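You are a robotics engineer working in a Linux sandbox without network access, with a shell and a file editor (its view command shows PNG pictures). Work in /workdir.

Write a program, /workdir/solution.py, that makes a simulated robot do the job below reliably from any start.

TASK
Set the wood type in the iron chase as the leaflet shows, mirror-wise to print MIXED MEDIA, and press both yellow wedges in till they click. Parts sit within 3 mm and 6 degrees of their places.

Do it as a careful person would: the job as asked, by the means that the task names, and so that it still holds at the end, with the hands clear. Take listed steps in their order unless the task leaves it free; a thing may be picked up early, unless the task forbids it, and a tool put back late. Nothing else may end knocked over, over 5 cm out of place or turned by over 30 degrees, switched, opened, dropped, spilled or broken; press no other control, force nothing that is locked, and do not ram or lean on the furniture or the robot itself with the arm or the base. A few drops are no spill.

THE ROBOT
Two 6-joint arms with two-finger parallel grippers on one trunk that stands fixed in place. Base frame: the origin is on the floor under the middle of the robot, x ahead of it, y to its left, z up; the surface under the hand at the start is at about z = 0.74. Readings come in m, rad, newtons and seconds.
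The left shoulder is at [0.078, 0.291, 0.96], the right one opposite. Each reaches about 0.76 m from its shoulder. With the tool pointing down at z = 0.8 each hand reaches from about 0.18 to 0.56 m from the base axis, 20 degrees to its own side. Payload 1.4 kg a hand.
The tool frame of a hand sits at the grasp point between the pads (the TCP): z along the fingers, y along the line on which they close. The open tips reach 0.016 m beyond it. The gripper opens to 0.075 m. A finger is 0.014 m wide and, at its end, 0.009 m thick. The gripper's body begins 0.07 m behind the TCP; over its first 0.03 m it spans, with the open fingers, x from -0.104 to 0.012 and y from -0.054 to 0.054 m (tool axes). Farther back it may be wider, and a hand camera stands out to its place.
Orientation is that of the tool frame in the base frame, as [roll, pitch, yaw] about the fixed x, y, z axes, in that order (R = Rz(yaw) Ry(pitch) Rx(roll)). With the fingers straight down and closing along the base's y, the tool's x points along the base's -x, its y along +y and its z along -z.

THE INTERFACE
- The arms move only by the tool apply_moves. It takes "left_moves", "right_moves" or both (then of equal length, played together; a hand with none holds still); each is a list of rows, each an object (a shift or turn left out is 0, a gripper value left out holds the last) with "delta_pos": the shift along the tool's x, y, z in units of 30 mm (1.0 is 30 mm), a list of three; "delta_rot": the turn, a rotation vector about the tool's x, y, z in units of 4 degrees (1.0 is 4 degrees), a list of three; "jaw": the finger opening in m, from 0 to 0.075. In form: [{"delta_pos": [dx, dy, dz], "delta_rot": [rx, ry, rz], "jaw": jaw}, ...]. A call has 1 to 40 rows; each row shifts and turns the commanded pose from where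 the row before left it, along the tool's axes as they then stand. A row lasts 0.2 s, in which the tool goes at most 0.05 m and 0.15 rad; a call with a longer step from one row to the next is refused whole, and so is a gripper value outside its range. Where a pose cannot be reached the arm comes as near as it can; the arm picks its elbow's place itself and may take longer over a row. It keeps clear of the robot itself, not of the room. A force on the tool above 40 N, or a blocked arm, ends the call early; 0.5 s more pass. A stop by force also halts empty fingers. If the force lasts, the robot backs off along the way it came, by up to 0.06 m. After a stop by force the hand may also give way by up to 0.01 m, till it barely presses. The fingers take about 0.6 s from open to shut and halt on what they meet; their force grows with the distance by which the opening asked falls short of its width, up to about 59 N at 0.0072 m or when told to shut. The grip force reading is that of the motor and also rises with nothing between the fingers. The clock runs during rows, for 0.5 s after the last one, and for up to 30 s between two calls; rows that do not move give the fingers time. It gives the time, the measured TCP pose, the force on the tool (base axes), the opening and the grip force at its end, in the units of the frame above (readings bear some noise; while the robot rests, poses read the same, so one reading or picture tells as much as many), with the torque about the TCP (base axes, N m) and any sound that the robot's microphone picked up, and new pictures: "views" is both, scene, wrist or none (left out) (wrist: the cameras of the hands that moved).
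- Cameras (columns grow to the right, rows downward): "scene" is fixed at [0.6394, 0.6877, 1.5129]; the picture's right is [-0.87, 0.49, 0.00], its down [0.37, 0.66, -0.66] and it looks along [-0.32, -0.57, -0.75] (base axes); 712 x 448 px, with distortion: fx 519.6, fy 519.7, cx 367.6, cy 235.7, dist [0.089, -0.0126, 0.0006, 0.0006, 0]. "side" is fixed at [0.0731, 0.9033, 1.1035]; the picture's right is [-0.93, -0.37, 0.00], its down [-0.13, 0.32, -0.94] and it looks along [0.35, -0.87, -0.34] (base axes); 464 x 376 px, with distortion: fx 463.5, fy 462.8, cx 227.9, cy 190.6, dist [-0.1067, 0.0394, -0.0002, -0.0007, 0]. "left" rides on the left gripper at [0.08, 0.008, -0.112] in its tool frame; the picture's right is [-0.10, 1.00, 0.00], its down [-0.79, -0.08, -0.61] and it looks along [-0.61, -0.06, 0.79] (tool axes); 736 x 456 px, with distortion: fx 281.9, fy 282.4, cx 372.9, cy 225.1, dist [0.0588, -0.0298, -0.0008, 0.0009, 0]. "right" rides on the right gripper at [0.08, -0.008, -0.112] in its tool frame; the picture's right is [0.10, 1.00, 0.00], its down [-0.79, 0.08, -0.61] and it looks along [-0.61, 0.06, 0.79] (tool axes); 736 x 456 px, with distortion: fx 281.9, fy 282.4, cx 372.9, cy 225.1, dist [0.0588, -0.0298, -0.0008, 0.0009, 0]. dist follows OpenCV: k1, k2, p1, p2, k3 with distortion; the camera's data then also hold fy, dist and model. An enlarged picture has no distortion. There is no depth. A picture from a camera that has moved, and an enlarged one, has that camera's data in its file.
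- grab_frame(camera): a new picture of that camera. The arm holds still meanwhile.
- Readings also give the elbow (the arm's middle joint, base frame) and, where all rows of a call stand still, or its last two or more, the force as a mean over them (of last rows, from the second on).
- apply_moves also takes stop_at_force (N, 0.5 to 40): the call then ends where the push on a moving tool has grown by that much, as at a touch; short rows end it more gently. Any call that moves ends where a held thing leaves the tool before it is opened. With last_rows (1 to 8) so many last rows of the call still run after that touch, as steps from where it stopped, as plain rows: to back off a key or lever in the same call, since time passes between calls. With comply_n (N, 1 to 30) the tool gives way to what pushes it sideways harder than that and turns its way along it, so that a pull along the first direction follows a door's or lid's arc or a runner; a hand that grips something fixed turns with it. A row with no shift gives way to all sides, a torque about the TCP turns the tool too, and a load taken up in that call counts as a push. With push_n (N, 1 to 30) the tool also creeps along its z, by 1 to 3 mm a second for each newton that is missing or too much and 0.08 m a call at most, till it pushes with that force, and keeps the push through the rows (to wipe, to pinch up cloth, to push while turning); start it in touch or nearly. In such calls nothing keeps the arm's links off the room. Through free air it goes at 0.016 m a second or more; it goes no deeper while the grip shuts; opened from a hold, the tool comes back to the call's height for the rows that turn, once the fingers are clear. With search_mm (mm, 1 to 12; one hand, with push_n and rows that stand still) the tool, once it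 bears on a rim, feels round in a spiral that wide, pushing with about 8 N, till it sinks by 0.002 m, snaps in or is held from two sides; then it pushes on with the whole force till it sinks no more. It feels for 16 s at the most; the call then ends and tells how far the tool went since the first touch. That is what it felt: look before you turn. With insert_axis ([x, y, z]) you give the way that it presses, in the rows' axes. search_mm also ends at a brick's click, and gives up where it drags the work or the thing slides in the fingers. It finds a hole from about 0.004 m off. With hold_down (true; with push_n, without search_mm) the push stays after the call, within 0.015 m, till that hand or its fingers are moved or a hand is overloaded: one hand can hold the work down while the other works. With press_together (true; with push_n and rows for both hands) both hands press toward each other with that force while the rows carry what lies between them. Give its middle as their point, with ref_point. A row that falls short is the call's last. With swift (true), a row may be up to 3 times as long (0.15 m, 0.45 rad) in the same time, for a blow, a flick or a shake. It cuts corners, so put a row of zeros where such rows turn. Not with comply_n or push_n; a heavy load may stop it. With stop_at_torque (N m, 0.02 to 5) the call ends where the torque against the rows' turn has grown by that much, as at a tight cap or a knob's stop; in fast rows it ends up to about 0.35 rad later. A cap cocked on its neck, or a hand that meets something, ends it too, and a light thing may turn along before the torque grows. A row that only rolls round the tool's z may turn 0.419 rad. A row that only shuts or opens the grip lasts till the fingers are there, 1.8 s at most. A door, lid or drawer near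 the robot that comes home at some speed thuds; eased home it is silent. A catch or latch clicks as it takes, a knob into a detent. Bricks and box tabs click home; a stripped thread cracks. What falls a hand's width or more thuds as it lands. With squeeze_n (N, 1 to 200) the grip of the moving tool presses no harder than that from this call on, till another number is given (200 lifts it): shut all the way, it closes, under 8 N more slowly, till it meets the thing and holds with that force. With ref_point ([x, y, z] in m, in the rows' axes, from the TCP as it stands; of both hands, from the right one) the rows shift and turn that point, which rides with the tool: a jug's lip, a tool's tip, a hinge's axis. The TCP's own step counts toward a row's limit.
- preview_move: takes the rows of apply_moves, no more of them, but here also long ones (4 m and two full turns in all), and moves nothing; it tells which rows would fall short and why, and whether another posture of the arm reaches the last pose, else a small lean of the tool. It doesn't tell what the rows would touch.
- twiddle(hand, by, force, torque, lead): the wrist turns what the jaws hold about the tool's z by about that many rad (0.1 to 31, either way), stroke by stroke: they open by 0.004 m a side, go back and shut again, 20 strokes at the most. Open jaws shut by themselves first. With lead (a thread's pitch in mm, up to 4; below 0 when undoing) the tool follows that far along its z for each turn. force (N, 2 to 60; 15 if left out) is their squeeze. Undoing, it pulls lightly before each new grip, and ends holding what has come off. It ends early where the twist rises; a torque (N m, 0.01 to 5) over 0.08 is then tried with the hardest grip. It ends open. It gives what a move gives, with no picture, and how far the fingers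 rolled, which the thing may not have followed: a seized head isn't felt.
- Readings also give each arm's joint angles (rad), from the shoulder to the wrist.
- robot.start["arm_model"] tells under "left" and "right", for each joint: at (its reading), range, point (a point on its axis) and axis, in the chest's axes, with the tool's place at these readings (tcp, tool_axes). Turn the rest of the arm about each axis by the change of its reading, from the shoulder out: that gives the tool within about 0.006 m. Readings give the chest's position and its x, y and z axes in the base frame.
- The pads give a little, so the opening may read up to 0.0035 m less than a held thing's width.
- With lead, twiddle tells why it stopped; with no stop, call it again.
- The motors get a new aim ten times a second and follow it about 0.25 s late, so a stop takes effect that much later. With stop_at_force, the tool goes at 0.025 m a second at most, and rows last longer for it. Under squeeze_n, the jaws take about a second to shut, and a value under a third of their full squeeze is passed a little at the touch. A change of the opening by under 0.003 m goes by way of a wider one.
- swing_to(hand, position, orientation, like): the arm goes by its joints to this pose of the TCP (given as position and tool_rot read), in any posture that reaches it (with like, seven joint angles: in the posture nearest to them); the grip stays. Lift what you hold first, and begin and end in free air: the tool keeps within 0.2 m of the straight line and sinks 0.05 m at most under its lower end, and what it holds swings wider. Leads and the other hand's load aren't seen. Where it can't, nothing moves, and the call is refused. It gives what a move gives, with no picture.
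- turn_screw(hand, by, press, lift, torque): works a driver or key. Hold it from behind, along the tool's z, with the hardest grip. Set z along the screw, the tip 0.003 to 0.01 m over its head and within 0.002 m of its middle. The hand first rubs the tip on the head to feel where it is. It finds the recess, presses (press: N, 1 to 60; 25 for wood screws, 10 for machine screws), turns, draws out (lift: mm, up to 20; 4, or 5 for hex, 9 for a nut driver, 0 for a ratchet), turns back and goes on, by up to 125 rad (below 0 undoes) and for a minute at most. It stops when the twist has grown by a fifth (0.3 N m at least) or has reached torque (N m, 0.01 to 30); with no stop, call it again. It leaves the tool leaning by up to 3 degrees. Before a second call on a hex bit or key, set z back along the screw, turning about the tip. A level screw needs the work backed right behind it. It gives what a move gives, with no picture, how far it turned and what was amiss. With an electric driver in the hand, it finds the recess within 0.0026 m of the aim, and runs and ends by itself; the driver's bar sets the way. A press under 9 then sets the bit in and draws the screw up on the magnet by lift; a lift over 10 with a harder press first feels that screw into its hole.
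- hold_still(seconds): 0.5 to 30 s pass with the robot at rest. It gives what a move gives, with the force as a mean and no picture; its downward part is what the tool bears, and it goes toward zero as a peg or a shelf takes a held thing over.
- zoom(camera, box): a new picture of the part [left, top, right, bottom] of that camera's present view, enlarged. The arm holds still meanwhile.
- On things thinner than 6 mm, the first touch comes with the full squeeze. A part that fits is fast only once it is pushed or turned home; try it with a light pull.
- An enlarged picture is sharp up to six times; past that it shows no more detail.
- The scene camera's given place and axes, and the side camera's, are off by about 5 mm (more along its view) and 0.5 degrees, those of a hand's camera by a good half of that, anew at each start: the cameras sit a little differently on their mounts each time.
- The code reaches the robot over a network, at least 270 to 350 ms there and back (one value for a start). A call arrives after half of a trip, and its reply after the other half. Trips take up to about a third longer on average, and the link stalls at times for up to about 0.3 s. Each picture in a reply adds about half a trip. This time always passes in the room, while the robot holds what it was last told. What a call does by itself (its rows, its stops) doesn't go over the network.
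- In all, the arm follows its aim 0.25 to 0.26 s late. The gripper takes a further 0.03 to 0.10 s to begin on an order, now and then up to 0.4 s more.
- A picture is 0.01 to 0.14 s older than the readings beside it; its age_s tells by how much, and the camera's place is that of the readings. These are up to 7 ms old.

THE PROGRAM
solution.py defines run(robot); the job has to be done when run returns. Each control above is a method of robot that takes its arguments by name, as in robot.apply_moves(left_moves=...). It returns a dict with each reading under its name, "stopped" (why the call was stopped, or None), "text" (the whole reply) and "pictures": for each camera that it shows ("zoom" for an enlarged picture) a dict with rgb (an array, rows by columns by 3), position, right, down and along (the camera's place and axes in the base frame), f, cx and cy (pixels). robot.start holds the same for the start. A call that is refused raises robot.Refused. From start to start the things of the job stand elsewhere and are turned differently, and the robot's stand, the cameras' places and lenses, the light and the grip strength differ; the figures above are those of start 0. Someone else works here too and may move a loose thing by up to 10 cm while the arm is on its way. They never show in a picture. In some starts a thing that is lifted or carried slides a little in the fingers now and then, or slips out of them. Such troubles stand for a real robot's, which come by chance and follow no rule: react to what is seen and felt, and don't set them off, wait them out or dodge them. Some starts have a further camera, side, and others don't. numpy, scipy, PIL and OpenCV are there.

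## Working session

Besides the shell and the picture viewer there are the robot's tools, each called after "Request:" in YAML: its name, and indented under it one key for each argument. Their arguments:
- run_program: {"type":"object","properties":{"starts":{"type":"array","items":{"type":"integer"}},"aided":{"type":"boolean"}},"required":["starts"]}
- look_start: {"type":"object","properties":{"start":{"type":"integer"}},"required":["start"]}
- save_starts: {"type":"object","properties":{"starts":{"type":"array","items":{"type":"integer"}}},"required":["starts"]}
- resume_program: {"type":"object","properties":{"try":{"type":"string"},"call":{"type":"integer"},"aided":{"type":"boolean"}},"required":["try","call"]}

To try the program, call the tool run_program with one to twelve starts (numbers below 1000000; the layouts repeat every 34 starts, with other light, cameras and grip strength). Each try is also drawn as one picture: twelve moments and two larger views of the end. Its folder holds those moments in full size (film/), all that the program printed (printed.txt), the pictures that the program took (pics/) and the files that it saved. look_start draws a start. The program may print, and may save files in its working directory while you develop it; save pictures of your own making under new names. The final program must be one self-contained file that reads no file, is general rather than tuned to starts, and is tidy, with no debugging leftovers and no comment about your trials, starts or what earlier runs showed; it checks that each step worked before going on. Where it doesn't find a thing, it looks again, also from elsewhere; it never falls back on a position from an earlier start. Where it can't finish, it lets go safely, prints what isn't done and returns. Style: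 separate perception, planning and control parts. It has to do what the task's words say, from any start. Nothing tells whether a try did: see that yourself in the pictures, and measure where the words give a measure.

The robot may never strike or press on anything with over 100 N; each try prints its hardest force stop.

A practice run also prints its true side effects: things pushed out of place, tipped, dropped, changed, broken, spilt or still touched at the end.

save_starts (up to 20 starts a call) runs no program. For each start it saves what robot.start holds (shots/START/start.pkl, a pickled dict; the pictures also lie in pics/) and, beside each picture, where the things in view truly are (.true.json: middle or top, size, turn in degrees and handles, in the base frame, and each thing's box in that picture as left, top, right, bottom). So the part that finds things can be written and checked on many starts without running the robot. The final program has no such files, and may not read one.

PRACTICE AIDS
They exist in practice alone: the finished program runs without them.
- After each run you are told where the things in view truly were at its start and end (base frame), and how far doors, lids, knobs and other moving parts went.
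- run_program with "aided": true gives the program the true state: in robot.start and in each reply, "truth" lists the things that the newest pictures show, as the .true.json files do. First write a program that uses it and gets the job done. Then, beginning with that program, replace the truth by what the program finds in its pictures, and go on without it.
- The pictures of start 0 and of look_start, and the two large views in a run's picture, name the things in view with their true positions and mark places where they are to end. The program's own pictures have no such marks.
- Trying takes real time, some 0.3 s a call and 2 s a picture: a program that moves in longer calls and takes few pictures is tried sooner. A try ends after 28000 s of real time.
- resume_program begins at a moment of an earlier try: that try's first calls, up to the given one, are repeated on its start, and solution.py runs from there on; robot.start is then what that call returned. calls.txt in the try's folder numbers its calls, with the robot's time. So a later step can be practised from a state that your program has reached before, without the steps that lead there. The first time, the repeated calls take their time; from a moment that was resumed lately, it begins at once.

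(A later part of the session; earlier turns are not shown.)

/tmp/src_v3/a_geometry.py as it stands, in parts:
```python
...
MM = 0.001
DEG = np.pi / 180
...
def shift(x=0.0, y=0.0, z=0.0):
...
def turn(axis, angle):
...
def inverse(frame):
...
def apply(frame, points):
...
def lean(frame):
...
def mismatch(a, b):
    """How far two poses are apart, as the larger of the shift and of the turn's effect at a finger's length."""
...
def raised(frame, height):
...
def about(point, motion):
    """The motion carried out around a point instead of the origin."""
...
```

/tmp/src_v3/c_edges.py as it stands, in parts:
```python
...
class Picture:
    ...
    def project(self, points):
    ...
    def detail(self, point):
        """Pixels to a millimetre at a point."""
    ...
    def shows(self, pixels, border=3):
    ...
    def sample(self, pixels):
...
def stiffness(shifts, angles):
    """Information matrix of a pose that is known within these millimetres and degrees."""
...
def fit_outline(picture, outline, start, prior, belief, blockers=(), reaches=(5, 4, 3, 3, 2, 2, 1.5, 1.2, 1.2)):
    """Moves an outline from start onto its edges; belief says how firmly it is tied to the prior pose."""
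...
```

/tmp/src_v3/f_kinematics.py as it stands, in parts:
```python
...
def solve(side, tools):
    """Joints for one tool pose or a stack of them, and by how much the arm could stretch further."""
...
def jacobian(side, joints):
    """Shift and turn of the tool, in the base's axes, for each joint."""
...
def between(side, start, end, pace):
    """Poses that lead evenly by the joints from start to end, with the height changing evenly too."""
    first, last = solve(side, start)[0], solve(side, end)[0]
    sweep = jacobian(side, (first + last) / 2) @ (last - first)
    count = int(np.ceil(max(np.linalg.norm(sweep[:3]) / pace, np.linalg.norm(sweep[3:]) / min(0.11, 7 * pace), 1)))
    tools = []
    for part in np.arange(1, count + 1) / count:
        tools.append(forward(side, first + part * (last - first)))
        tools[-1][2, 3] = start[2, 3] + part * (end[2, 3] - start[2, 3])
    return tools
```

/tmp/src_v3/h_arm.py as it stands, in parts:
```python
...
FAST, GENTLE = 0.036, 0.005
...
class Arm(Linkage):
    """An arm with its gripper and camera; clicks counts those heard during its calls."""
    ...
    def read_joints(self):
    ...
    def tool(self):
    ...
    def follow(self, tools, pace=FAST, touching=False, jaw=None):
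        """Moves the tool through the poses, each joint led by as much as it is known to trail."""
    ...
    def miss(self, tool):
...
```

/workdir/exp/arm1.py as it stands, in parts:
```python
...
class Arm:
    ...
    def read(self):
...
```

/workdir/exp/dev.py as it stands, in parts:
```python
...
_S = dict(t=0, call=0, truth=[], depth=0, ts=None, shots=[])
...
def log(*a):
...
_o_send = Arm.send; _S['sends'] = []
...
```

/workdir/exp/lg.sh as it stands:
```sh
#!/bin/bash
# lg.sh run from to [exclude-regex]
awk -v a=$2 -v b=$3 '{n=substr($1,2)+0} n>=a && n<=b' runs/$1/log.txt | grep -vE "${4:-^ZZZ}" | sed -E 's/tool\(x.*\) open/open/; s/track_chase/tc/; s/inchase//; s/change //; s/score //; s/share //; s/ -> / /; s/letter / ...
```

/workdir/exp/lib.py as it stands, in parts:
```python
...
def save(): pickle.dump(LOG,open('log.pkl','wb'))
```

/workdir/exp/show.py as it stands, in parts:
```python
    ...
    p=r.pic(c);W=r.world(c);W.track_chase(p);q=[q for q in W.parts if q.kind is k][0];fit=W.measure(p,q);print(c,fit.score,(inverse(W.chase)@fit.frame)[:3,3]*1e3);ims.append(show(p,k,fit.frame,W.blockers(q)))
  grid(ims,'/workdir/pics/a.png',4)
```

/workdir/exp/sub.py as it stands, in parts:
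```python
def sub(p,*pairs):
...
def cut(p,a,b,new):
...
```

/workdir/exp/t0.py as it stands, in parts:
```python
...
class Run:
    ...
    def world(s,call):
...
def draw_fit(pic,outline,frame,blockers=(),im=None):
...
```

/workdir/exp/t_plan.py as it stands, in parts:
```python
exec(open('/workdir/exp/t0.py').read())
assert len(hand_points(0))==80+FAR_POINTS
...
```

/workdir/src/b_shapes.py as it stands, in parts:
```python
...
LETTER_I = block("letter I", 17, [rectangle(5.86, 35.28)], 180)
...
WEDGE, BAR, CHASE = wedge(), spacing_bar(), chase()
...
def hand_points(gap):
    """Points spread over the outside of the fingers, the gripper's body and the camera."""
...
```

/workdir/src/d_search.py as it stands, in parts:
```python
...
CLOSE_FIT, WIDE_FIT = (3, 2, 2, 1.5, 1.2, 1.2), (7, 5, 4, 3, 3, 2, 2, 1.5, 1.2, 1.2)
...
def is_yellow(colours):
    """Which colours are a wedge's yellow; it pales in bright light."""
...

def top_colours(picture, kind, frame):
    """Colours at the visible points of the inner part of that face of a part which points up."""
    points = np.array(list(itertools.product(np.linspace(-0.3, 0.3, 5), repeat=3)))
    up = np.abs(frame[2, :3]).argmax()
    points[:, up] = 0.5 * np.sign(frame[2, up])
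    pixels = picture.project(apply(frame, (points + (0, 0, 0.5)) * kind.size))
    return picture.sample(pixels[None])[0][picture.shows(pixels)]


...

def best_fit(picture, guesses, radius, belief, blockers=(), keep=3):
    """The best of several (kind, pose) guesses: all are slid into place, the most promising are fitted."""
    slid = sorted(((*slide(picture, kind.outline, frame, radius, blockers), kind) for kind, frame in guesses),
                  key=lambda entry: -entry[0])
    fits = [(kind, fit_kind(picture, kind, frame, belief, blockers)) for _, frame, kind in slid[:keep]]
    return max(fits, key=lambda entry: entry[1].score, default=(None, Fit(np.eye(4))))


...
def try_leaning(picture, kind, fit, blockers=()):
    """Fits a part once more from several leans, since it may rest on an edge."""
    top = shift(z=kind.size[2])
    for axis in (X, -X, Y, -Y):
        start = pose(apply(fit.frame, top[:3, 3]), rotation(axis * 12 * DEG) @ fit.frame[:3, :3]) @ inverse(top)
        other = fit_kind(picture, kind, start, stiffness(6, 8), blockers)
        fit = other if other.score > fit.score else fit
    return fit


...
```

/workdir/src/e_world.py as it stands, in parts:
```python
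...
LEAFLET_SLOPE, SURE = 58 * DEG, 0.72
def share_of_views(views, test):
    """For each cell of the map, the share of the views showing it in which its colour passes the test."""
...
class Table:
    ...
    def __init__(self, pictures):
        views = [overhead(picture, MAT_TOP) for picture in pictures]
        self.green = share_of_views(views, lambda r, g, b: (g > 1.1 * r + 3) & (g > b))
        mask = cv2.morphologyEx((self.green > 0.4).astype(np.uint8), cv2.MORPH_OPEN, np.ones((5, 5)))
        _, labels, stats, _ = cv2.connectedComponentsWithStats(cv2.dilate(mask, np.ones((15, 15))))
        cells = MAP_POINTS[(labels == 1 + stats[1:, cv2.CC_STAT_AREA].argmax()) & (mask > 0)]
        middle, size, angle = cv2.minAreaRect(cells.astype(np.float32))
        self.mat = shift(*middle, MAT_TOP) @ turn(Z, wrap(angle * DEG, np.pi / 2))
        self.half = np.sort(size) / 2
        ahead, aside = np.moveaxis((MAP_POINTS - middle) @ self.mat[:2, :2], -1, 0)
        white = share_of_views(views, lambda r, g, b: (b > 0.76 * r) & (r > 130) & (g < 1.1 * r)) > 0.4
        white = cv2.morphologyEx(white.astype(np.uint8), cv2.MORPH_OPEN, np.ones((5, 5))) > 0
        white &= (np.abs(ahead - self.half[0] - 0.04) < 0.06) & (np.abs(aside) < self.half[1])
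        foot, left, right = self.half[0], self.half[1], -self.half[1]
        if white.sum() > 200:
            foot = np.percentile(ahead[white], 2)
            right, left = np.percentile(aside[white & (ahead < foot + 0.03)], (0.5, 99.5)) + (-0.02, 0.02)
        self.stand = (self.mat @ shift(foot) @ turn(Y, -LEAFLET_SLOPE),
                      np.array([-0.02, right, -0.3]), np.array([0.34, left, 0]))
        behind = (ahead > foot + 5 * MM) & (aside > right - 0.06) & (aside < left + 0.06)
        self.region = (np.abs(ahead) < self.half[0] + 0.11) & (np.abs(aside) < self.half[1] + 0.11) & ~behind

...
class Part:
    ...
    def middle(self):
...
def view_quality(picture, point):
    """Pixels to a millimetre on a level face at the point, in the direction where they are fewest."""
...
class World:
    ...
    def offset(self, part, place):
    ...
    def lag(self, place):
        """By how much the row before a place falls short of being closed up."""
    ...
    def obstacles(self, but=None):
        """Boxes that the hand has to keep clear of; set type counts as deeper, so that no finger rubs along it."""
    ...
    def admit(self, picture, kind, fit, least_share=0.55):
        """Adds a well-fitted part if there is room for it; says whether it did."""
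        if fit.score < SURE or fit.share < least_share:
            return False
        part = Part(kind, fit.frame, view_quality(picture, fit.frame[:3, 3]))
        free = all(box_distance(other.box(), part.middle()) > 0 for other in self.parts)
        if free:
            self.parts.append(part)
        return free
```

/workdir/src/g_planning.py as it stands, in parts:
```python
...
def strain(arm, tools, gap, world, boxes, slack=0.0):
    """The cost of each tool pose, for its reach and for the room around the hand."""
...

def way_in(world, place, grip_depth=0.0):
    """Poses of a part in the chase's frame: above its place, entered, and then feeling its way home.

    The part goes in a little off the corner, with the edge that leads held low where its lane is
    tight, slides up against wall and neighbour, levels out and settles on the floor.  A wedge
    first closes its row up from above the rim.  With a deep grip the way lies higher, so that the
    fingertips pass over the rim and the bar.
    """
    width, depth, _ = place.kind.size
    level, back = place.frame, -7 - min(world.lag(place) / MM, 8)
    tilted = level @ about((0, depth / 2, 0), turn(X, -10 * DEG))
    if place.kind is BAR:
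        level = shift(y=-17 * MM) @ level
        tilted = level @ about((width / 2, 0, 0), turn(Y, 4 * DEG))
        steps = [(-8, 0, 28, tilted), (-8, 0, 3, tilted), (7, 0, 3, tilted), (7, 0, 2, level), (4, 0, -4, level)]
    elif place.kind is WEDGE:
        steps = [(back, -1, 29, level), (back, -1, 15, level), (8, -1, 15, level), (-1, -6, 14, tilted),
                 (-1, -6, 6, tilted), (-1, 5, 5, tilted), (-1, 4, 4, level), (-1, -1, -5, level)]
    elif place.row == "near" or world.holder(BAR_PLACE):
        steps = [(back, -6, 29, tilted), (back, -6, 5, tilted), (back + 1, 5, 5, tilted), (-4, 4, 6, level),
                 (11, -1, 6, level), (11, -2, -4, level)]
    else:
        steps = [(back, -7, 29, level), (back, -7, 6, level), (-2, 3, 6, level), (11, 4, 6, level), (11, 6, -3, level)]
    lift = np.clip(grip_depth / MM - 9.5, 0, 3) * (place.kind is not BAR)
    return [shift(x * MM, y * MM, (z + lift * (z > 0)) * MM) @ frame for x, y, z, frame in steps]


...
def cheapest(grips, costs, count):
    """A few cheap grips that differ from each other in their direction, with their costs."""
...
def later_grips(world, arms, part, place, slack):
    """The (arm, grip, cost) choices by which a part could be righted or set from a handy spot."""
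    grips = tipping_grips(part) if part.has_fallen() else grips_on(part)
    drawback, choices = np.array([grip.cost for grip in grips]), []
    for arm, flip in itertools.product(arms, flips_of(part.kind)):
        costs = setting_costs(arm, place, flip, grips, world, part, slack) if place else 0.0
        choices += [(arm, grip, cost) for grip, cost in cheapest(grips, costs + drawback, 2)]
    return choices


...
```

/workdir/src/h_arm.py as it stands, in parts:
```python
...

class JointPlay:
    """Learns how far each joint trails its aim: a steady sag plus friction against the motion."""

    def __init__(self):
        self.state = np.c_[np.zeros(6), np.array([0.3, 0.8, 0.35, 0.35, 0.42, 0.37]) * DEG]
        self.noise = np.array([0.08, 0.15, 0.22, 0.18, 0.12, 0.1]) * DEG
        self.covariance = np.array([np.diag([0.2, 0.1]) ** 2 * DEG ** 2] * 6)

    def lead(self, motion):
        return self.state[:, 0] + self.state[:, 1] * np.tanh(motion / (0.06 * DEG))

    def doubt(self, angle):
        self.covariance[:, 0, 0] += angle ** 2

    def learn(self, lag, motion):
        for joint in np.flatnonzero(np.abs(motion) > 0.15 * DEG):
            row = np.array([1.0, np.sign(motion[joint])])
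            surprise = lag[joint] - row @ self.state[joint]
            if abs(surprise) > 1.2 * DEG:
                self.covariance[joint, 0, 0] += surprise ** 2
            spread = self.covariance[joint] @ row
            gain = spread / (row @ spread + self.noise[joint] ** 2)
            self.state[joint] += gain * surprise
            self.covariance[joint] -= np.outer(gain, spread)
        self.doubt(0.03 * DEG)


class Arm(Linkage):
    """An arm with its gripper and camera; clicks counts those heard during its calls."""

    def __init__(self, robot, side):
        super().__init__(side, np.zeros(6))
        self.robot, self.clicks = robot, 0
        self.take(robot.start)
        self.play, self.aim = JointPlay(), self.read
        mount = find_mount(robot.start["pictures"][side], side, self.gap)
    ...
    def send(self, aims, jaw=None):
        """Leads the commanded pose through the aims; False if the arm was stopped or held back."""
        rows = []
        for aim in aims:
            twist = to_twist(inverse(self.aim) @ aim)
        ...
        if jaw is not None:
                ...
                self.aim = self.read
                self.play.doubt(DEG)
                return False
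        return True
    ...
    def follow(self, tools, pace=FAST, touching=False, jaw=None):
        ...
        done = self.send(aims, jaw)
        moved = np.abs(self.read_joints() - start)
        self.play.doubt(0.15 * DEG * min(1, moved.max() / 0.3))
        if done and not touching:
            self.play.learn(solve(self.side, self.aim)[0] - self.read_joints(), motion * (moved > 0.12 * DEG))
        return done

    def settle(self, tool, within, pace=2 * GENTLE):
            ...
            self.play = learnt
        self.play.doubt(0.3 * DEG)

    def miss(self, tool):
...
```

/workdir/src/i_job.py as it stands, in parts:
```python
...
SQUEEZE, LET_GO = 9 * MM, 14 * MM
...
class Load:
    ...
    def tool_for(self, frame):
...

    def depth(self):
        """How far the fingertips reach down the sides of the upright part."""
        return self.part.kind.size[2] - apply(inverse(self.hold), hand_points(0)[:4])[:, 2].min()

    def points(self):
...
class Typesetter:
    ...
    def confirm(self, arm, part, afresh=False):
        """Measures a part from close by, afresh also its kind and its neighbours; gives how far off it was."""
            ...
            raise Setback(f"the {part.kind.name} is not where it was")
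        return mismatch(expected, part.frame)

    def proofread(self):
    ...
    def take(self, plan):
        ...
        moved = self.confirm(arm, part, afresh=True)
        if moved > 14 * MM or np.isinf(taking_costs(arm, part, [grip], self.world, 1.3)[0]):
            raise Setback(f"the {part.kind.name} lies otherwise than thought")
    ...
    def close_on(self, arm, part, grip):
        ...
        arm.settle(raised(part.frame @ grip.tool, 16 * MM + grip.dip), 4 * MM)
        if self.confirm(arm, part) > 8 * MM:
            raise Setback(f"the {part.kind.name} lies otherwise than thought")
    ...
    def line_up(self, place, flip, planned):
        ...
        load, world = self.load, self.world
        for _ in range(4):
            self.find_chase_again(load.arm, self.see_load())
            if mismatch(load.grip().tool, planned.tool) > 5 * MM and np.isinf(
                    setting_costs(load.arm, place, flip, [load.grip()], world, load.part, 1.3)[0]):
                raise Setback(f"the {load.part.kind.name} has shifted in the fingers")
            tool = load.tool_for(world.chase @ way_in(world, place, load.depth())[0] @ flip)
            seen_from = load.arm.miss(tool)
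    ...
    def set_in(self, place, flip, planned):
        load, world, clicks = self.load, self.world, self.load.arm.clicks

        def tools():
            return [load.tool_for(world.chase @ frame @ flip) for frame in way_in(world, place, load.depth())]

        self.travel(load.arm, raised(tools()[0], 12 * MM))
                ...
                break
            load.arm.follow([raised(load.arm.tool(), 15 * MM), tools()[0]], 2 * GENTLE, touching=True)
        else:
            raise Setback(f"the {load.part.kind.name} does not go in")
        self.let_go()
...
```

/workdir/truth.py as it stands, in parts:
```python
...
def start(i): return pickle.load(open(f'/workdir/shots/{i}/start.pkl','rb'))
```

```bash
cd /workdir; cat > /tmp/si.py <<'E'
import glob,re,sys,numpy as np
n=0;ok=[]
for f in sorted(sum((glob.glob(f'/workdir/runs/{p}*/log.txt') for p in sys.argv[1:]),[])):
    L=open(f).read().splitlines();plan='';tries=0
    for i,l in enumerate(L):
        if 'plan_move' in l: plan=re.sub(r'.*-> (letter |yellow |spacing )?|cost \S+ |tool.*','',l)
        if ' set_in ' in l: place=np.array(re.findall(r'-?\d+\.\d',l.split('set_in')[1])[:3],float);tries=0;n+=1
        if ' line_up' in l: tries+=1
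        if 'track_chase' in l and 'inchase' in l and any('. move' in x and int(x.split()[4])>9 for x in L[i-3:i]) and not any('line_up' in x for x in L[i-3:i]):
            est=np.array(re.findall(r'-?\d+\.\d',l.split('inchase')[1])[:6],float);d=est[:3]-place
            if d[2]>5 or tries>1: print(f.split('/')[-2],l.split()[0],plan,'row y%.0f'%place[1],'try',tries,d.round(1),est[3:],l.split('TRUE')[-1] if 'TRUE' in l else '')
            else: ok.append(d)
print(n,np.mean(ok,0).round(1),np.std(ok,0).round(1))
E
python3 /tmp/si.py 017 018 019
```

```text
017_start0 #269 I right pitch +20  row y-28 try 1 [ 0.2 -1.   6.1] [  -0.2    2.7 -179.3] (-37.2 -28.3 7.5 | tilt 2 y1)
017_start16 #165 E right pitch +30  row y30 try 1 [-1.7 -0.9  5.8] [-0.7  2.2  1.2] (-2.0 30.0 10.5 | tilt 2 y1)
017_start4 #236 M left pitch +0  row y-28 try 1 [-1.  -3.5 11.4] [-1.2  1.3 -0.9] (45.1 -31.4 16.5 | tilt 2 y-1)
017_start4 #241 M left pitch +0  row y-28 try 2 [-0.8 -4.5 11.5] [-1.2  1.6 -0.4] (45.1 -31.4 16.5 | tilt 2 y-0)
017_start4 #247 M left pitch +0  row y-28 try 3 [-0.8 -4.6 11.5] [-1.1  1.6 -0.3] (45.2 -32.4 16.5 | tilt 2 y-0)
017_start4 #333 D left pitch +5  row y-28 try 1 [-0.4 -1.6  5.6] [-0.3  1.5 -0.5] (-13.0 -29.5 9.5 | tilt 2 y-0)
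017_start4 #354 I right pitch +30  row y-28 try 1 [-0.7 -1.8  7.3] [ 0.8  0.7 -0.4] (-35.0 -29.2 11.5 | tilt 4 y-180)
017_start5 #330 wedge left pitch +10  row y31 try 1 [-1.6 -0.5  8.4] [ 0.4 -0.6  0.4] (-86.0 31.0 13.5 | tilt 1 y180)
018_start10 #136 E right pitch +35  row y30 try 1 [-1.4  9.  12. ] [1.3 1.8 0.7] (-2.0 39.0 16.5 | tilt 2 y1)
018_start10 #142 E right pitch +35  row y30 try 2 [-1.1  6.  12. ] [0.8 1.4 1.1] (-2.0 36.0 16.5 | tilt 1 y1)
018_start10 #206 red diamond right pitch +40  row y30 try 1 [-1.3  6.8 12.9] [  -0.7   -1.9 -179.4] (-60.0 37.0 16.5 | tilt 3 y1)
018_start10 #214 red diamond right pitch +40  row y30 try 2 [ 1.8 -0.6  4.4] [   0.5   -0.9 -179. ] (-59.0 29.0 7.5 | tilt 2 y1)
018_start16 #158 E right pitch +30  row y30 try 1 [-1.6 -0.8  5.6] [-0.9  1.5  0.9] (-2.0 30.0 10.5 | tilt 2 y1)
018_start16 #436 wedge left pitch +10  row y31 try 1 [-0.8 -0.7  7.8] [-0.6 -0.5  0.3] (-84.0 31.0 13.5 | tilt 1 y0)
018_start18 #270 blue star left pitch +25  row y-28 try 1 [-3.8 -0.5  6.1] [   1.    -1.7 -178.6] (74.5 -27.7 10.5 | tilt 1 y-178)
018_start18 #288 M left pitch +30  row y-28 try 1 [-1.5 -0.6  5.7] [-0.7  1.   0.7] (44.5 -28.2 9.5 | tilt 1 y1)
018_start18 #492 wedge left pitch +0  row y-27 try 1 [-0.8  1.8 13.4] [ 1.100e+00 -1.000e-01 -1.798e+02] (-83.6 -25.5 17.5 | tilt 1 y1)
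018_start18 #498 wedge left pitch +0  row y-27 try 2 [-1.9 -0.6  3.6] [   0.8   -0.4 -180. ] (-84.5 -27.5 7.5 | tilt 1 y0)
019_start16 #389 wedge left pitch +15  row y31 try 1 [ 0.1 -0.6  8.1] [-0.7 -3.2  0.4] (-84.0 31.0 13.5 | tilt 2 y0)
019_start16 #420 wedge left pitch +25  row y-27 try 1 [ 0.5  6.5 14.7] [ 0.  -1.5  0.9] (-84.0 -21.0 17.5 | tilt 2 y-179)
019_start16 #426 wedge left pitch +25  row y-27 try 2 [-4.7 -0.2  6.7] [-1.6  1.4  0.7] (-86.0 -28.0 10.5 | tilt 2 y-179)
019_start19 #60 M left pitch +35  row y30 try 1 [13.8 10.3 12. ] [ 1.  -0.9 -0.5] (90.0 40.0 16.5 | tilt 1 y0)
019_start19 #65 M left pitch +35  row y30 try 2 [10.6 14.4 11.6] [ 0.6 -0.6 -0.4] (86.0 44.0 16.5 | tilt 1 y0)
019_start6 #349 A left pitch +25  row y-28 try 1 [-1.5 -0.7  5.4] [-0.2  2.2  0.6] (-60.0 -29.0 9.5 | tilt 3 y0)
019_start6 #376 wedge left pitch +35  row y31 try 1 [-1.3  7.  10.5] [ 0.4 -2.1  0.6] (-86.0 38.0 15.5 | tilt 2 y1)
019_start6 #383 wedge left pitch +35  row y31 try 2 [-1.5 -0.6  4.9] [-1.2 -1.1  0.6] (-85.0 31.0 9.5 | tilt 1 y1)
230 [-1.2 -2.1  2.5] [1.  4.3 1.4]
```

```bash
cd /workdir; export OMP_NUM_THREADS=1 OPENBLAS_NUM_THREADS=1; grep -E 'admit.*letter I' runs/019_start19/log.txt | cut -c1-130; W=150 exp/lg.sh 019_start19 420 427 'fit_chase|move'; W=150 exp/lg.sh 019_start19 464 470 'fit_chase|move|SET'; W=150 exp/lg.sh 019_start19 529 542 'fit_chase|SET'
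```

```text
#25 admit -> letter I score 0.95 share 1.00 (396.2 -191.9 745.0 | 0.8 2.1 y135.7) ADDED
#25 admit -> letter I score 0.75 share 0.89 (340.9 292.3 744.3 | 13.0 -9.9 y-1.8) ADDED
#104 admit -> letter I score 0.79 share 0.69 (683.0 -48.4 742.2 | 11.7 -12.9 y152.7) ADDED
#403 admit -> letter I score 0.90 share 1.00 (607.0 -316.8 741.1 | -0.9 0.1 y0.9) ADDED
#428 admit -> letter I score 0.90 share 0.96 (463.1 116.3 749.0 | 0.4 1.2 y-92.0) ADDED
#420 settle [0.2 0.2 -1.3 -0.1 -0.1 0.3]
#422 fit_held 0.93 0.68 [-0.9 -0 0.1 -0 0.7 0 ]
#422 tc True [-0.4 1.6 -1 0.2 -0.2 -0.1] I (-35.1 -28.6 8.7 | -0.7 -1.8 y-178.9) TRUE(-35.0 -29.0 8.5 | tilt 1 y-179)
#422 let_go
#425 tc True [2.4 0.8 2 -0.2 0.3 -0.2]
#425 ms SET I 0.40 0.85 [6.3 -0.6 -0.5 0.8 -0 -0.9]
#425 forget I (-35.1 -28.6 8.7 | -0.7 -1.8 y-178.9) TRUE(-35.0 -29.0 5.5 | tilt 0 y-179)
#425 ms SET E 0.86 0.87 [0.9 -0.6 1.2 0.4 -0.2 -0 ]
#425 ms SET E 0.82 0.83 [-0.1 -0.7 0.8 -0.5 -0.2 0.1]
#425 ms SET red diamond 0.86 0.81 [-3.6 0 0.1 0.2 -0.4 -0.2]
#425 ms SET D 0.87 0.88 [1.8 -0.6 1.1 0.3 -1.1 0.2]
#425 ms SET X 0.76 0.47 [0.2 -0.6 0.9 0.2 -0.7 -0.5]
#425 ms SET D 0.87 0.82 [-0.2 -0 -0 -0.1 0.3 -0.5]
#425 ms SET I 0.64 0.82 [-2.5 -1.3 0.5 0.2 2.4 0.3]
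#425 !! Setback the I does not sit right
#425 advance ==== 11 I cpu 357
#425 search
#425 look_at [465.3 116.4]
#464 tc True [-1.6 1 -0.5 -0 -0.1 0.2]
#464 ms wedge 0.93 0.52 [3.1 1.9 -1.8 2.7 0 0.2]
#464 advance ==== 13 wedge cpu 375
#464 take wedge
#466 tc True [2.9 1.3 -0.6 0 -0 -0.3]
#466 ms wedge 0.93 1.00 [-5.2 -5.4 -2.5 -9.9 14.1 -0.1]
#466 identify wedge 0.93 1.00 (396.9 159.2 744.9 | -7.1 13.9 y44.2)
#466 ms wedge 0.93 1.00 [-5.2 -5.4 -2.5 -9.9 14.1 -0.1]
#466 !! Setback the wedge lies otherwise than thought
#466 advance ==== 13 wedge cpu 380
#466 take wedge
#468 tc True [-1.5 1.5 -0.6 0.1 -0.1 0.3]
#468 ms wedge 0.83 1.00 [7.6 2.7 4.5 11.8 -15.5 -2.1]
#468 identify wedge 0.83 1.00 (400.7 167.4 747.1 | 4.1 -1.8 y42.5)
#468 ms wedge 0.83 1.00 [7.6 2.7 4.5 11.8 -15.5 -2.1]
#468 !! Setback the wedge lies otherwise than thought
#468 advance ==== 13 wedge cpu 385
#468 take wedge
#470 tc True [1.2 -1.7 0.7 0.1 0 -0.3]
#470 ms wedge 0.92 1.00 [-5.7 0 0.2 0.8 8.8 0.5]
#470 identify wedge 0.95 1.00 (397.6 162.0 746.2 | -2.2 7.3 y44.0)
#470 ms wedge 0.95 1.00 [-0 -0 0.3 0 0.3 -0 ]
#529 move l 4 gap 32.3 F [2.0, -2.2, 0.5]
#530 move l 3 gap 32.3 F [1.9, -1.3, -0.3]
#531 move l 2 gap 32.3 F [1.2, -1.3, -0.3]
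#532 move l 2 gap 32.3 F [-6.3, 4.2, 1.0]
#532 settle [-2.3 1.7 -4.3 0.5 0.3 0.1]
#533 move l 3 gap 15.0 F [3.5, -3.1, 0.5]
#534 move l 5 gap 15.0 F [-0.4, 0.0, -0.9]
#535 fit_held 0.00 0.38 [-0.1 -0.3 1.5 0.5 0.2 0.1]
#535 put_down
#536 move l 13 gap 14.7 F [2.6, 0.7, -1.8]
#537 fit_held 0.74 0.37 [-0.3 -6.2 -1.8 -4.4 -0.1 0.3]
#538 move l 5 gap 15.3 F [0.1, -0.4, 2.3]
#539 move l 5 gap 6.5 F [-0.5, 0.1, -0.1] stopped in row 2 (left hand): the held thing left the tool; the commanded pose is now the msd one stopped in
#539 forget wedge (-177.8 2.3 43.1 | -5.4 0.2 y-29.4) TRUE(-171.0 4.0 41.5 | tilt 3 y150)
#540 move l 3 gap 6.5 F [-0.2, -0.4, -1.2]
#540 !! Setback the wedge has slipped from the fingers
#540 advance ==== 14 wedge cpu 407
#540 search
#540 look_at [495.6 254.4]
#541 move l 10 gap 75.3 F [-6.2, 1.1, -1.4]
#542 tc True [-1.5 -1.1 -2 -0.4 0.4 -0.2]
#542 identify wedge 0.84 1.00 (501.9 248.6 743.7 | -0.2 -4.5 y56.9)
#542 admit wedge 0.84 1.00 (501.9 248.6 743.7 | -0.2 -4.5 y56.9) ADDED
#542 advance ==== 14 wedge cpu 410
#542 plan_move wedge left cost 0.6 pitch +0 open 54 (501.9 248.6 743.7 | -0.2 -4.5 y56.9) DIRECT
#542 take wedge
```

```bash
cd /workdir; export OMP_NUM_THREADS=1 OPENBLAS_NUM_THREADS=1; cat exp/mont.py; cat > /tmp/w1.py <<'E'
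exec(open('/workdir/exp/t0.py').read())
R=Run('019_start19');ims=[];ks=list(R.shots)
def show(c,kind,xy,nxt=None):
    pic=R.pic(c);W=R.world(nxt or ks[ks.index(c)+1]);q=min((q for q in W.parts if q.kind is kind),key=lambda q:np.linalg.norm(q.middle()[:2]-xy))
    im=draw_fit(pic,kind.outline,q.frame);u,v=pic.project(q.middle()).astype(int);r=int(34*pic.detail(q.middle()))
    im=cv2.copyMakeBorder(im,r,r,r,r,0)[v:v+2*r,u:u+2*r];ims.append(cv2.resize(im,(400,400),interpolation=cv2.INTER_CUBIC))
show(466,WEDGE,(.4,.16));show(468,WEDGE,(.4,.16));show(104,LETTER_I,(.683,-.048))
Image.fromarray(np.hstack(ims)).save('/workdir/pics/a.png')
E
rm -f pics/a.png; python3 /tmp/w1.py
```

```text
import cv2,numpy as np
def mont(ims,path,cols=4,w=490,rot=False,labels=None):
    out=[]
    for i,im in enumerate(ims):
        h=int(w*456/736);im=cv2.resize(im,(w,h),interpolation=cv2.INTER_AREA)
        if rot: im=np.ascontiguousarray(im[::-1,::-1])
        cv2.putText(im,str(labels[i] if labels else i),(3,16),0,0.55,(255,255,0),2)
        out.append(im)
    while len(out)%cols: out.append(out[0]*0)
    cv2.imwrite(path,np.vstack([np.hstack(out[i:i+cols]) for i in range(0,len(out),cols)])[...,::-1])
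def crop(im,cx,cy,r=130,s=2,grid=20):
    x0,y0=int(cx-r),int(cy-r)
    M=np.array([[s,0,-x0*s+(s-1)/2],[0,s,-y0*s+(s-1)/2]],float)
    o=cv2.warpAffine(im,M,(2*r*s,2*r*s),flags=cv2.INTER_CUBIC)
    for x in range(-(-x0//grid)*grid,x0+2*r,grid):
        cv2.line(o,((x-x0)*s,0),((x-x0)*s,6),(255,255,255),1)
        if x%(2*grid)==0: cv2.putText(o,str(x),((x-x0)*s-12,18),0,0.4,(255,255,255),1)
    for y in range(-(-y0//grid)*grid,y0+2*r,grid):
        cv2.line(o,(0,(y-y0)*s),(6,(y-y0)*s),(255,255,255),1)
        if y%(2*grid)==0: cv2.putText(o,str(y),(8,(y-y0)*s+4),0,0.4,(255,255,255),1)
    return o
def grid(ims,path,cols):
    ims=list(ims)
    while len(ims)%cols: ims.append(ims[0]*0)
    cv2.imwrite(path,np.vstack([np.hstack(ims[i:i+cols]) for i in range(0,len(ims),cols)])[...,::-1])
```

View /workdir/pics/a.png

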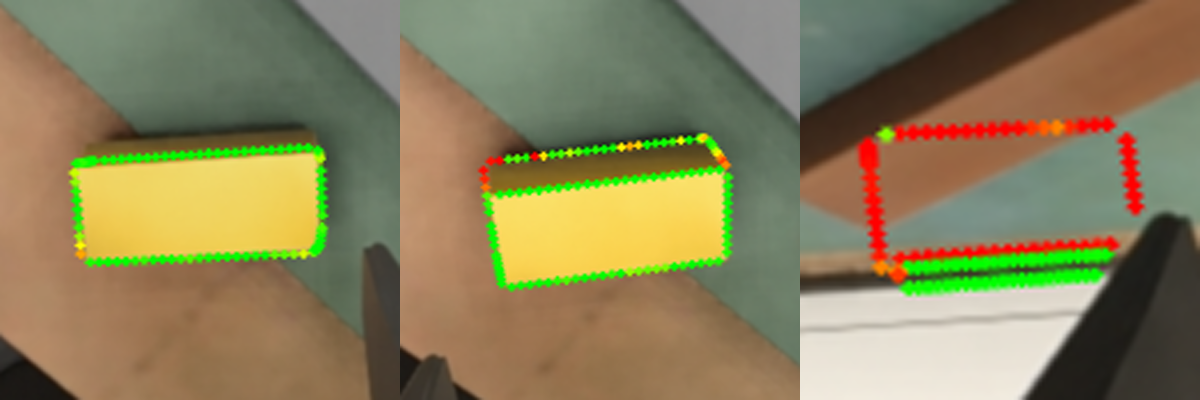

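```bash
cd /workdir; export OMP_NUM_THREADS=1 OPENBLAS_NUM_THREADS=1; cat > /tmp/e2.py <<'E'
exec(open('/workdir/exp/sub.py').read())
cut('h_arm.py','class JointPlay','class Arm','''class JointPlay:
    """Learns how far each joint trails its aim: a steady sag plus friction against the motion."""

    def __init__(self):
        self.state = np.r_[np.zeros(6), 0.25, 0.75, 0.45, 0.25, 0.35, 0.3] * DEG
        self.noise = np.array([0.1, 0.2, 0.3, 0.3, 0.13, 0.1]) * DEG
        self.covariance = np.diag(np.repeat((0.3, 0.12), 6) * DEG) ** 2

    def lead(self, motion):
        return self.state[:6] + self.state[6:] * np.tanh(motion / (0.06 * DEG))

    def doubt(self, sag, friction):
        """Widens the uncertainty by these shares of the noise."""
        self.covariance += np.diag(np.r_[sag * self.noise, friction * self.noise]) ** 2

    def learn(self, lag, motion, wobble):
        """Takes in the lag after a motion; wobble is a mix of joints by which the arm may miss its aim anyway."""
        moved = np.abs(motion) > 0.15 * DEG
        rows = np.c_[np.eye(6), np.diag(np.sign(motion))][moved]
        noise = (np.diag(self.noise ** 2) + np.outer(wobble, wobble))[np.ix_(moved, moved)]
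        gain = self.covariance @ rows.T @ np.linalg.inv(rows @ self.covariance @ rows.T + noise)
        self.state += gain @ (lag[moved] - rows @ self.state)
        self.covariance -= gain @ rows @ self.covariance


''')
sub('h_arm.py','''                self.play.doubt(DEG)
''','''                self.play.doubt(2, 0)
''','''        moved = np.abs(self.read_joints() - start)
        self.play.doubt(0.15 * DEG * min(1, moved.max() / 0.3))
        if done and not touching:
            self.play.learn(solve(self.side, self.aim)[0] - self.read_joints(), motion * (moved > 0.12 * DEG))
''','''        change = min(0.13 + np.abs(self.read_joints() - start).max(), 0.4)
        self.play.doubt(change, change / 4)
        if done and not touching:
            slopes = jacobian(self.side, joints)
            nod = np.linalg.lstsq(slopes, np.r_[np.zeros(3), 0.4 * DEG * slopes[3:, 1]], rcond=0.005)[0]
            self.play.learn(solve(self.side, self.aim)[0] - self.read_joints(), motion, nod)
''','''        for _ in range(4):
            self.follow([tool], pace)
            if self.miss(tool) < within:
                return
''','''        for tries in range(5):
            self.play.doubt(0.2 * tries, 0.2 * tries)
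            self.follow([tool], pace)
            if self.miss(tool) < within * (1 + tries / 8):
                return
''','''        self.play.doubt(0.3 * DEG)
''','''        self.play.doubt(1, 0)
''')
sub('f_kinematics.py','''    count = int(np.ceil(max(np.linalg.norm(sweep[:3]) / pace, np.linalg.norm(sweep[3:]) / min(0.11, 7 * pace), 1)))
''','''    count = int(np.ceil(max(np.linalg.norm(sweep[:3]) / pace, np.linalg.norm(sweep[3:]) / min(0.11, 7 * pace),
                            abs(last[2] - first[2]) / (2 * pace), 1)))
''','''with the height changing evenly too."""''','''with the height changing evenly too.

    A nearly stretched arm gets more of them, since a swift elbow would take the tool off its way.
    """''')
sub('g_planning.py','def way_in(world, place, grip_depth=0.0):','def way_in(world, place, lift=0.0):',
'''    first closes its row up from above the rim.  With a deep grip the way lies higher, so that the
    fingertips pass over the rim and the bar.
''','''    first closes its row up from above the rim.  All but the last pose lie higher by the lift.
''','''        steps = [(back, -7, 29, level), (back, -7, 6, level), (-2, 3, 6, level), (11, 4, 6, level), (11, 6, -3, level)]
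    lift = np.clip(grip_depth / MM - 9.5, 0, 3) * (place.kind is not BAR)
    return [shift(x * MM, y * MM, (z + lift * (z > 0)) * MM) @ frame for x, y, z, frame in steps]
''','''        steps = [(back, -7, 29, level), (back, -7, 4, level), (-2, 3, 4, level), (11, 4, 5, level), (11, 6, -3, level)]
    return [shift(x * MM, y * MM, z * MM + lift * (z > 0)) @ frame for x, y, z, frame in steps]
''','cheapest(grips, costs + drawback, 2)]','cheapest(grips, costs + drawback, 5)]')
sub('i_job.py','''    def depth(self):
        """How far the fingertips reach down the sides of the upright part."""
        return self.part.kind.size[2] - apply(inverse(self.hold), hand_points(0)[:4])[:, 2].min()
''','''    def lift(self):
        """How much higher a deeply gripped part must go in for the fingertips to pass over the rim and the bar."""
        depth = self.part.kind.size[2] - apply(inverse(self.hold), hand_points(0)[:4])[:, 2].min()
        return np.clip(depth - 9.5 * MM, 0, 3 * MM) * (self.part.kind is not BAR)
''','way_in(world, place, load.depth())[0]','way_in(world, place, load.lift())[0]',
'''        load, world, clicks = self.load, self.world, self.load.arm.clicks

        def tools():
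            return [load.tool_for(world.chase @ frame @ flip) for frame in way_in(world, place, load.depth())]
''','''        """Sets the part in the hand in its place; if it rides up on what it should bear on, once more and lower."""
        load, world, clicks, dive = self.load, self.world, self.load.arm.clicks, 0.0

        def tools():
            return [load.tool_for(world.chase @ frame @ flip) for frame in way_in(world, place, load.lift() - dive)]
''','''            load.arm.follow([raised(load.arm.tool(), 15 * MM), tools()[0]], 2 * GENTLE, touching=True)
''','''            load.arm.follow([raised(load.arm.tool(), 15 * MM), tools()[0]], 2 * GENTLE, touching=True)
            dive = 3 * MM * (world.offset(load.part, place)[:2, 3].max() > 2 * MM)
''','''        return mismatch(expected, part.frame)
''','''        points = part.kind.points()
        return np.linalg.norm(apply(part.frame, points) - apply(expected, points), axis=1).max()
''','moved > 14 * MM or','moved > 18 * MM or','self.confirm(arm, part) > 8 * MM','self.confirm(arm, part) > 10 * MM')
cut('d_search.py','def top_colours','def best_fit','''def is_green(red, green, blue):
    return (green > 1.1 * red + 3) & (green > blue)


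def top_colours(picture, kind, frame, extent=0.3):
    """Colours at the visible points of the inner part of that face of a part which points up."""
    points = np.array(list(itertools.product(np.linspace(-extent, extent, 5), repeat=3)))
    up = np.abs(frame[2, :3]).argmax()
    points[:, up] = 0.5 * np.sign(frame[2, up])
    pixels = picture.project(apply(frame, (points + (0, 0, 0.5)) * kind.size))
    return picture.sample(pixels[None])[0][picture.shows(pixels)]


def has_its_colours(picture, kind, frame):
    """Since other things could lend the edges, a wedge must be yellow on top, a fallen block plain
    and not yellow, and an upright letter must show none of the mat's green."""
    if kind is WEDGE or frame[2, 2] < 0.3:
        colours = top_colours(picture, kind, frame)
        return (len(colours) >= 20 and (is_yellow(colours).mean() > 0.5) == (kind is WEDGE)
                and (kind is WEDGE or colours[:, 0].std() < 0.2 * colours[:, 0].mean()))
    colours = top_colours(picture, kind, frame, 0.38)
    return kind.outline.stencil is None or (is_green(*colours.T) & (colours[:, 1] > 55)).sum() <= 0.12 * len(colours)


def fit_kind(picture, kind, frame, belief, blockers=(), reaches=WIDE_FIT):
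    fit = fit_outline(picture, kind.outline, frame, frame, belief, blockers, reaches)
    fit.score *= has_its_colours(picture, kind, fit.frame)
    return fit


''')
sub('d_search.py','''        fit = other if other.score > fit.score else fit
    return fit
''','''        fits.append(other)
    return max(fits, key=lambda other: other.score + 0.04 * (other is fit))
''','''    top = shift(z=kind.size[2])
''','''    top, fits = shift(z=kind.size[2]), [fit]
''','''        other = fit_kind(picture, kind, start, stiffness(6, 8), blockers)
        fits.append(other)
''','''        fits.append(fit_kind(picture, kind, start, stiffness(6, 8), blockers))
''')
sub('e_world.py','share_of_views(views, lambda r, g, b: (g > 1.1 * r + 3) & (g > b))','share_of_views(views, is_green)')
E
python3 /tmp/e2.py; cat > /tmp/g1.py <<'E'
exec(open('/workdir/exp/t0.py').read())
for run in sys.argv[1:]:
    R=Run(run);ks=list(R.shots);v=[]
    for c,n in list(zip(ks,ks[1:]))[14::3]:
        pic=R.pic(c);W=R.world(n);W0=R.world(c) if R.shots[c]['chase'] is not None else W
        for q in W.parts:
            if q.kind.outline.stencil is None or any(np.array_equal(q.frame,o.frame) for o in W0.parts) or q.quality==0 or abs(q.quality-view_quality(pic,q.middle()))>.15: continue
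            col=top_colours(pic,q.kind,q.frame,.38)
            if len(col): v.append(((is_green(*col.T)&(col[:,1]>55)).mean(),c,q.kind.name,q.middle()[:2]*1e3))
    v.sort(key=lambda x:-x[0]);print(run,len(v),[(round(a,2),b,c,d) for a,b,c,d in v[:3] if a>0],flush=True)
R=Run('019_start19');pic=R.pic(104);q=[q for q in R.world(106).parts if q.kind is LETTER_I and q.middle()[0]>.66][0];print(has_its_colours(pic,LETTER_I,q.frame))
E
python3 /tmp/g1.py 019_start10 019_start16 019_start17 017_start0 017_start4 & python3 /tmp/g1.py 019_start19 019_start6 019_start1 017_start5 018_start18; wait
```

```text
019_start10 41 []
019_start19 44 []
019_start16 55 []
019_start6 61 []
019_start17 59 []
019_start1 50 []
017_start5 53 []
017_start0 57 []
018_start18 53 []
True
017_start4 43 []
True
```

```bash
cd /workdir; export OMP_NUM_THREADS=1 OPENBLAS_NUM_THREADS=1; sed -i 's/v.append(((is_green(\*col.T)&(col\[:,1\]>55)).mean(),/v.append((np.percentile((col[:,2]-25)\/(col[:,0]+1),85),/; s/print(has_its_colours(pic,LETTER_I,q.frame))/col=top_colours(pic,LETTER_I,q.frame,.38);print(np.percentile((col[:,2]-25)\/(col[:,0]+1),85))/' /tmp/g1.py; python3 /tmp/g1.py 019_start10 019_start16 019_start17 017_start0 017_start4 & python3 /tmp/g1.py 019_start19 019_start6 019_start1 017_start5 018_start18; wait
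```

```text
019_start10 41 [(np.float32(0.74), 409, 'letter E', array([514.6,  45.6])), (np.float32(0.7), 333, 'letter D', array([515.5,  68.5])), (np.float32(0.69), 227, 'letter D', array([513.6,  68.3]))]
019_start19 44 [(np.float32(0.63), 142, 'letter M', array([515.1,  -0.9])), (np.float32(0.62), 142, 'letter I', array([517.7,  25.1])), (np.float32(0.61), 559, 'letter D', array([462.4,  91.7]))]
019_start16 55 [(np.float32(0.66), 367, 'letter D', array([466.6,  41.8])), (np.float32(0.66), 333, 'letter D', array([467.5,  41.6])), (np.float32(0.64), 333, 'letter E', array([468.5,  14.7]))]
019_start6 61 [(np.float32(0.62), 491, 'letter A', array([484.3, 162.5])), (np.float32(0.5), 132, 'letter M', array([462.8, -82.8])), (np.float32(0.47), 113, 'letter M', array([463.1, -83.8]))]
019_start17 59 [(np.float32(0.52), 28, 'letter A', array([359.2, 123.6])), (np.float32(0.52), 378, 'letter D', array([450.9,  65.8])), (np.float32(0.51), 378, 'letter E', array([451.4,  39.2]))]
019_start1 50 [(np.float32(0.53), 197, 'letter D', array([410.8,  83.6])), (np.float32(0.51), 317, 'letter I', array([415.3,   6.3])), (np.float32(0.5), 324, 'letter A', array([577.7, 311.9]))]
017_start0 57 [(np.float32(0.6), 203, 'letter D', array([410.8, 104.9])), (np.float32(0.59), 203, 'letter E', array([414.7,  78. ])), (np.float32(0.58), 230, 'letter I', array([418.8,  26.7]))]
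017_start5 53 [(np.float32(0.74), 333, 'letter A', array([359.3, 117.5])), (np.float32(0.73), 59, 'letter M', array([287.5, 116.9])), (np.float32(0.72), 342, 'letter D', array([360.6,  71.3]))]
018_start18 53 [(np.float32(0.64), 501, 'letter D', array([443.3, 165.3])), (np.float32(0.61), 501, 'letter I', array([443.2, 187.4])), (np.float32(0.6), 169, 'letter M', array([500.3,  76.3]))]
0.30767384
017_start4 43 [(np.float32(0.57), 87, 'letter M', array([389.9,  91.5])), (np.float32(0.56), 202, 'letter M', array([388.5,  90.2])), (np.float32(0.55), 34, 'letter E', array([515.5, 143.8]))]
0.30767384
```

```bash
cd /workdir; export OMP_NUM_THREADS=1 OPENBLAS_NUM_THREADS=1; python3 - <<'E'
exec(open('/workdir/exp/sub.py').read())
sub('e_world.py','''        """Adds a well-fitted part if there is room for it; says whether it did."""
        if fit.score < SURE or fit.share < least_share:
''','''        """Adds a well-fitted part if there is room for it, and says whether it did; a leaning one must fit better."""
        leaning = np.abs(fit.frame[2, :3]).max() < np.cos(9 * DEG)
        if fit.score < SURE + 0.08 * leaning or fit.share < least_share:
''')
E
grep -hE 'admit.*ADDED' runs/01[789]*/log.txt | python3 -c "
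import sys,re
for l in sys.stdin:
    v=[float(x) for x in re.findall(r'-?\d+\.\d+',l)]
    if 9<(v[5]**2+v[6]**2)**.5<60: print(l.split()[0],l.split()[4],v[0],v[2:4],v[5:7],end='; ')
"; echo; python3 exp/t_plan.py 19 10 & python3 exp/dry.py 0 | tail -3; wait; cat exp/dry.py | head -60
```

```text
#25 M 0.84 [269.6, 238.0] [7.0, -7.8]; #25 D 0.97 [256.0, 367.8] [-9.3, 3.0]; #25 I 0.84 [257.4, -11.4] [-7.3, 17.5]; #25 wedge 0.84 [380.2, 259.8] [-9.6, 6.9]; #25 A 0.84 [371.1, 264.9] [3.3, -9.0]; #25 M 0.8 [330.4, 118.4] [-19.3, -1.4]; #25 diamond 0.84 [332.0, -95.1] [-11.0, 0.8]; #25 I 0.81 [361.2, 229.3] [-4.3, -10.4]; #25 M 0.84 [285.3, 120.3] [-15.4, -0.5]; #25 I 0.74 [504.3, -339.2] [-14.6, -16.0]; #25 wedge 0.95 [380.6, 261.7] [-10.6, 5.7]; #25 M 0.8 [326.8, 120.9] [-13.6, -2.8]; #25 diamond 0.84 [332.3, -94.5] [-11.1, 0.6]; #25 I 0.81 [360.9, 231.0] [-4.3, -10.6]; #25 M 0.94 [270.3, 289.4] [5.2, 9.7]; #25 I 0.8 [267.8, 41.5] [-8.2, 7.4]; #25 wedge 0.83 [374.2, 263.6] [-3.2, 9.4]; #34 I 0.74 [686.6, 7.5] [-5.2, 24.7]; #25 M 0.8 [327.0, 121.6] [-13.4, -2.9]; #25 diamond 0.85 [332.2, -94.6] [-11.1, 0.8]; #25 D 0.91 [387.4, 301.6] [-5.6, 7.1]; #25 I 0.75 [340.9, 292.3] [13.0, -9.9]; #104 I 0.79 [683.0, -48.4] [11.7, -12.9]; 
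19 20 30s Ml+30 Il+30 Xl+15 ~Er+10 El-10 Dl-5 ~dr+0 dl-10 bl+35 sr+35 ~Ml+0w Ml+10 El+35[2.6] Dl+0 ~Ir+25[2.8] Il-15 Al+35 wl-5 ~wr+0w wl-10
10 22 38s ~Ml+30[3.0] Mr+25 ~Ir+30w[3.3] Il+30 ~Xl+40w[3.7] Xl+25 Er+35 Dl+15 dr+45[5.0] bl+15 ~sr+40w[3.9] sr+15 ~Mr+45[4.7] Ml+20 Er+35 Dl-20 ~Il+40w[3.5] Il+15 Al+0 wl-5 ~wr+0[2.5] wl+25
The type is set and both wedges have clicked.
0 rows 2466 calls 261 pics 147 cpu 71
# dry run of the control flow: ideal kinematics, perception stubbed by the believed state
exec(open('/workdir/exp/t_plan.py').read().split("if __name__")[0])
class Dry:
    Refused=RuntimeError
    def __init__(s,st):
        s.start=start(st);s.state=dict(s.start);s.rows=0;s.calls=0;s.pics=0
        s.T={d:pose(s.start[d+'_position'],Rotation.from_euler('xyz',s.start[d+'_tool_rot']).as_matrix()) for d in SIDES}
    def apply_moves(s,**k):
        s.calls+=1;s.state['text']='';s.state['heard']='snap' if s.state.get('left_finger_gap')==0 or s.state.get('right_finger_gap')==0 else None
        for d in SIDES:
            for r in k.get(d+'_moves',[]):
                s.rows+=1;s.T[d]=s.T[d]@from_twist(np.r_[np.array(r['delta_pos'])*.03,np.array(r['delta_rot'])*4*DEG])
                if 'jaw' in r:
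                    j=r['jaw'];s.state[d+'_finger_gap']=j+.008 if 0<j<s.state[d+'_finger_gap'] and len(k[d+'_moves'])==3 else j
            s.state[d+'_position']=s.T[d][:3,3];s.state[d+'_tool_rot']=Rotation.from_matrix(s.T[d][:3,:3]).as_euler('xyz')
        return dict(s.state)
def _look(a,box=None): a.robot.pics+=1;return 1
Arm.look=_look
World.review=lambda w,p,parts:list(parts);World.scan=lambda w,p:None;World.track_chase=lambda w,p,h=None:True
World.recognise=lambda w,p,q:True;World.is_seated=lambda w,*p:True;World.review_type=lambda w,p:None;World.observe=lambda w,p:None
def fit_held(p,k,tool,hold,b): return Fit(tool@hold,1,1)
for st in map(int,sys.argv[1:]):
    R=Dry(st);t=time.time()
    def sv(s):
        s.world=true_world(st)
        for a in s.arms: a.follow([survey_pose(a.side,0)])
        for p in lookouts(s.world.table,s.last_seen):
            if s.look_at(p) is None: print('no view',p*1e3)
    Typesetter.survey=sv;run(R);print(st,'rows',R.rows,'calls',R.calls,'pics',R.pics,'cpu %.0f'%(time.time()-t))
```

```bash
cd /workdir; export OMP_NUM_THREADS=1 OPENBLAS_NUM_THREADS=1; python3 - <<'E'
exec(open('/workdir/exp/sub.py').read())
sub('e_world.py','''        """Adds a well-fitted part if there is room for it, and says whether it did; a leaning one must fit better."""
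        leaning = np.abs(fit.frame[2, :3]).max() < np.cos(9 * DEG)
        if fit.score < SURE + 0.08 * leaning or fit.share < least_share:
''','''        """Adds a well-fitted part if there is room for it, and says whether it did.

        A leaning I must fit better than others, since any dark stripe may pass for one.
        """
        if fit.score < SURE + 0.08 * (kind is LETTER_I and 12 < lean(fit.frame) / DEG < 60) or fit.share < least_share:
''')
E
cat > exp/drop.py <<'E'
# ---- development only: lets parts fall on purpose, to exercise the recovery ----
import sys
_DR = dict(rng=None, left=5, mode=None)
_o_take = Typesetter.take
def _take(s, plan):
    if _DR['rng'] is None: _DR['rng'] = np.random.default_rng(int(abs(plan.arm.robot.start['left_position'][0]) * 1e4) + _SALT)
    _DR['mode'] = None
    _o_take(s, plan)
    if _DR['left'] and _DR['rng'].random() < .27:
        _DR['mode'] = _DR['rng'].choice(_MODES); _DR['left'] -= 1
Typesetter.take = _take
_o_send2 = Arm.send
def _send2(arm, aims, jaw=None):
    ts, mode = _S['ts'], _DR['mode']
    if not (mode and ts.load and sys._getframe(2).f_code.co_name == 'travel'): return _o_send(arm, aims, jaw) if 0 else _o_send2(arm, aims, jaw)
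    _DR['mode'] = None; log('DROP', mode, ts.load.part.kind.name)
    n = max(1, int(len(aims) * dict(lift=0, tip=0, mid=.5, late=.85, over=1)[mode]))
    _o_send2(arm, aims[:n]); here = arm.aim
    if mode == 'tip':
        ways = [raised(about(here[:3, 3], turn(here[:3, 1], a * DEG)) @ here, .03) for a in (-55, 55, -45, 45)]
        ways = [w for w in ways if np.isfinite(strain(arm, w[None], .05, ts.world, ts.world.obstacles(ts.load.part), .3)[0])]
        if ways: _o_send2(arm, [raised(here, .03), ways[0]])
    _o_send2(arm, [arm.aim] * 2, ts.load.width + .02); _o_send2(arm, [arm.aim] * 3, ts.load.width - SQUEEZE)
    if mode == 'tip': _o_send2(arm, [raised(here, .03)])
    arm.aim = arm.read
    return False
Arm.send = _send2
_SALT, _MODES = 0, ['lift', 'mid', 'late', 'over', 'over', 'tip']
E
python3 build.py exp/dev.py exp/drop.py; timeout 500 python3 exp/replay.py 012_start0 60; grep -E 'Traceback|!!|DROP|Error' /tmp/log.txt | head
```

```text
2347 lines
Setback: the letter X does not go in.
Setback: the letter X is not where it was.
limit reached, cpu 133
#89 !! Setback the letter X does not go in
#96 !! Setback the letter X is not where it was
```

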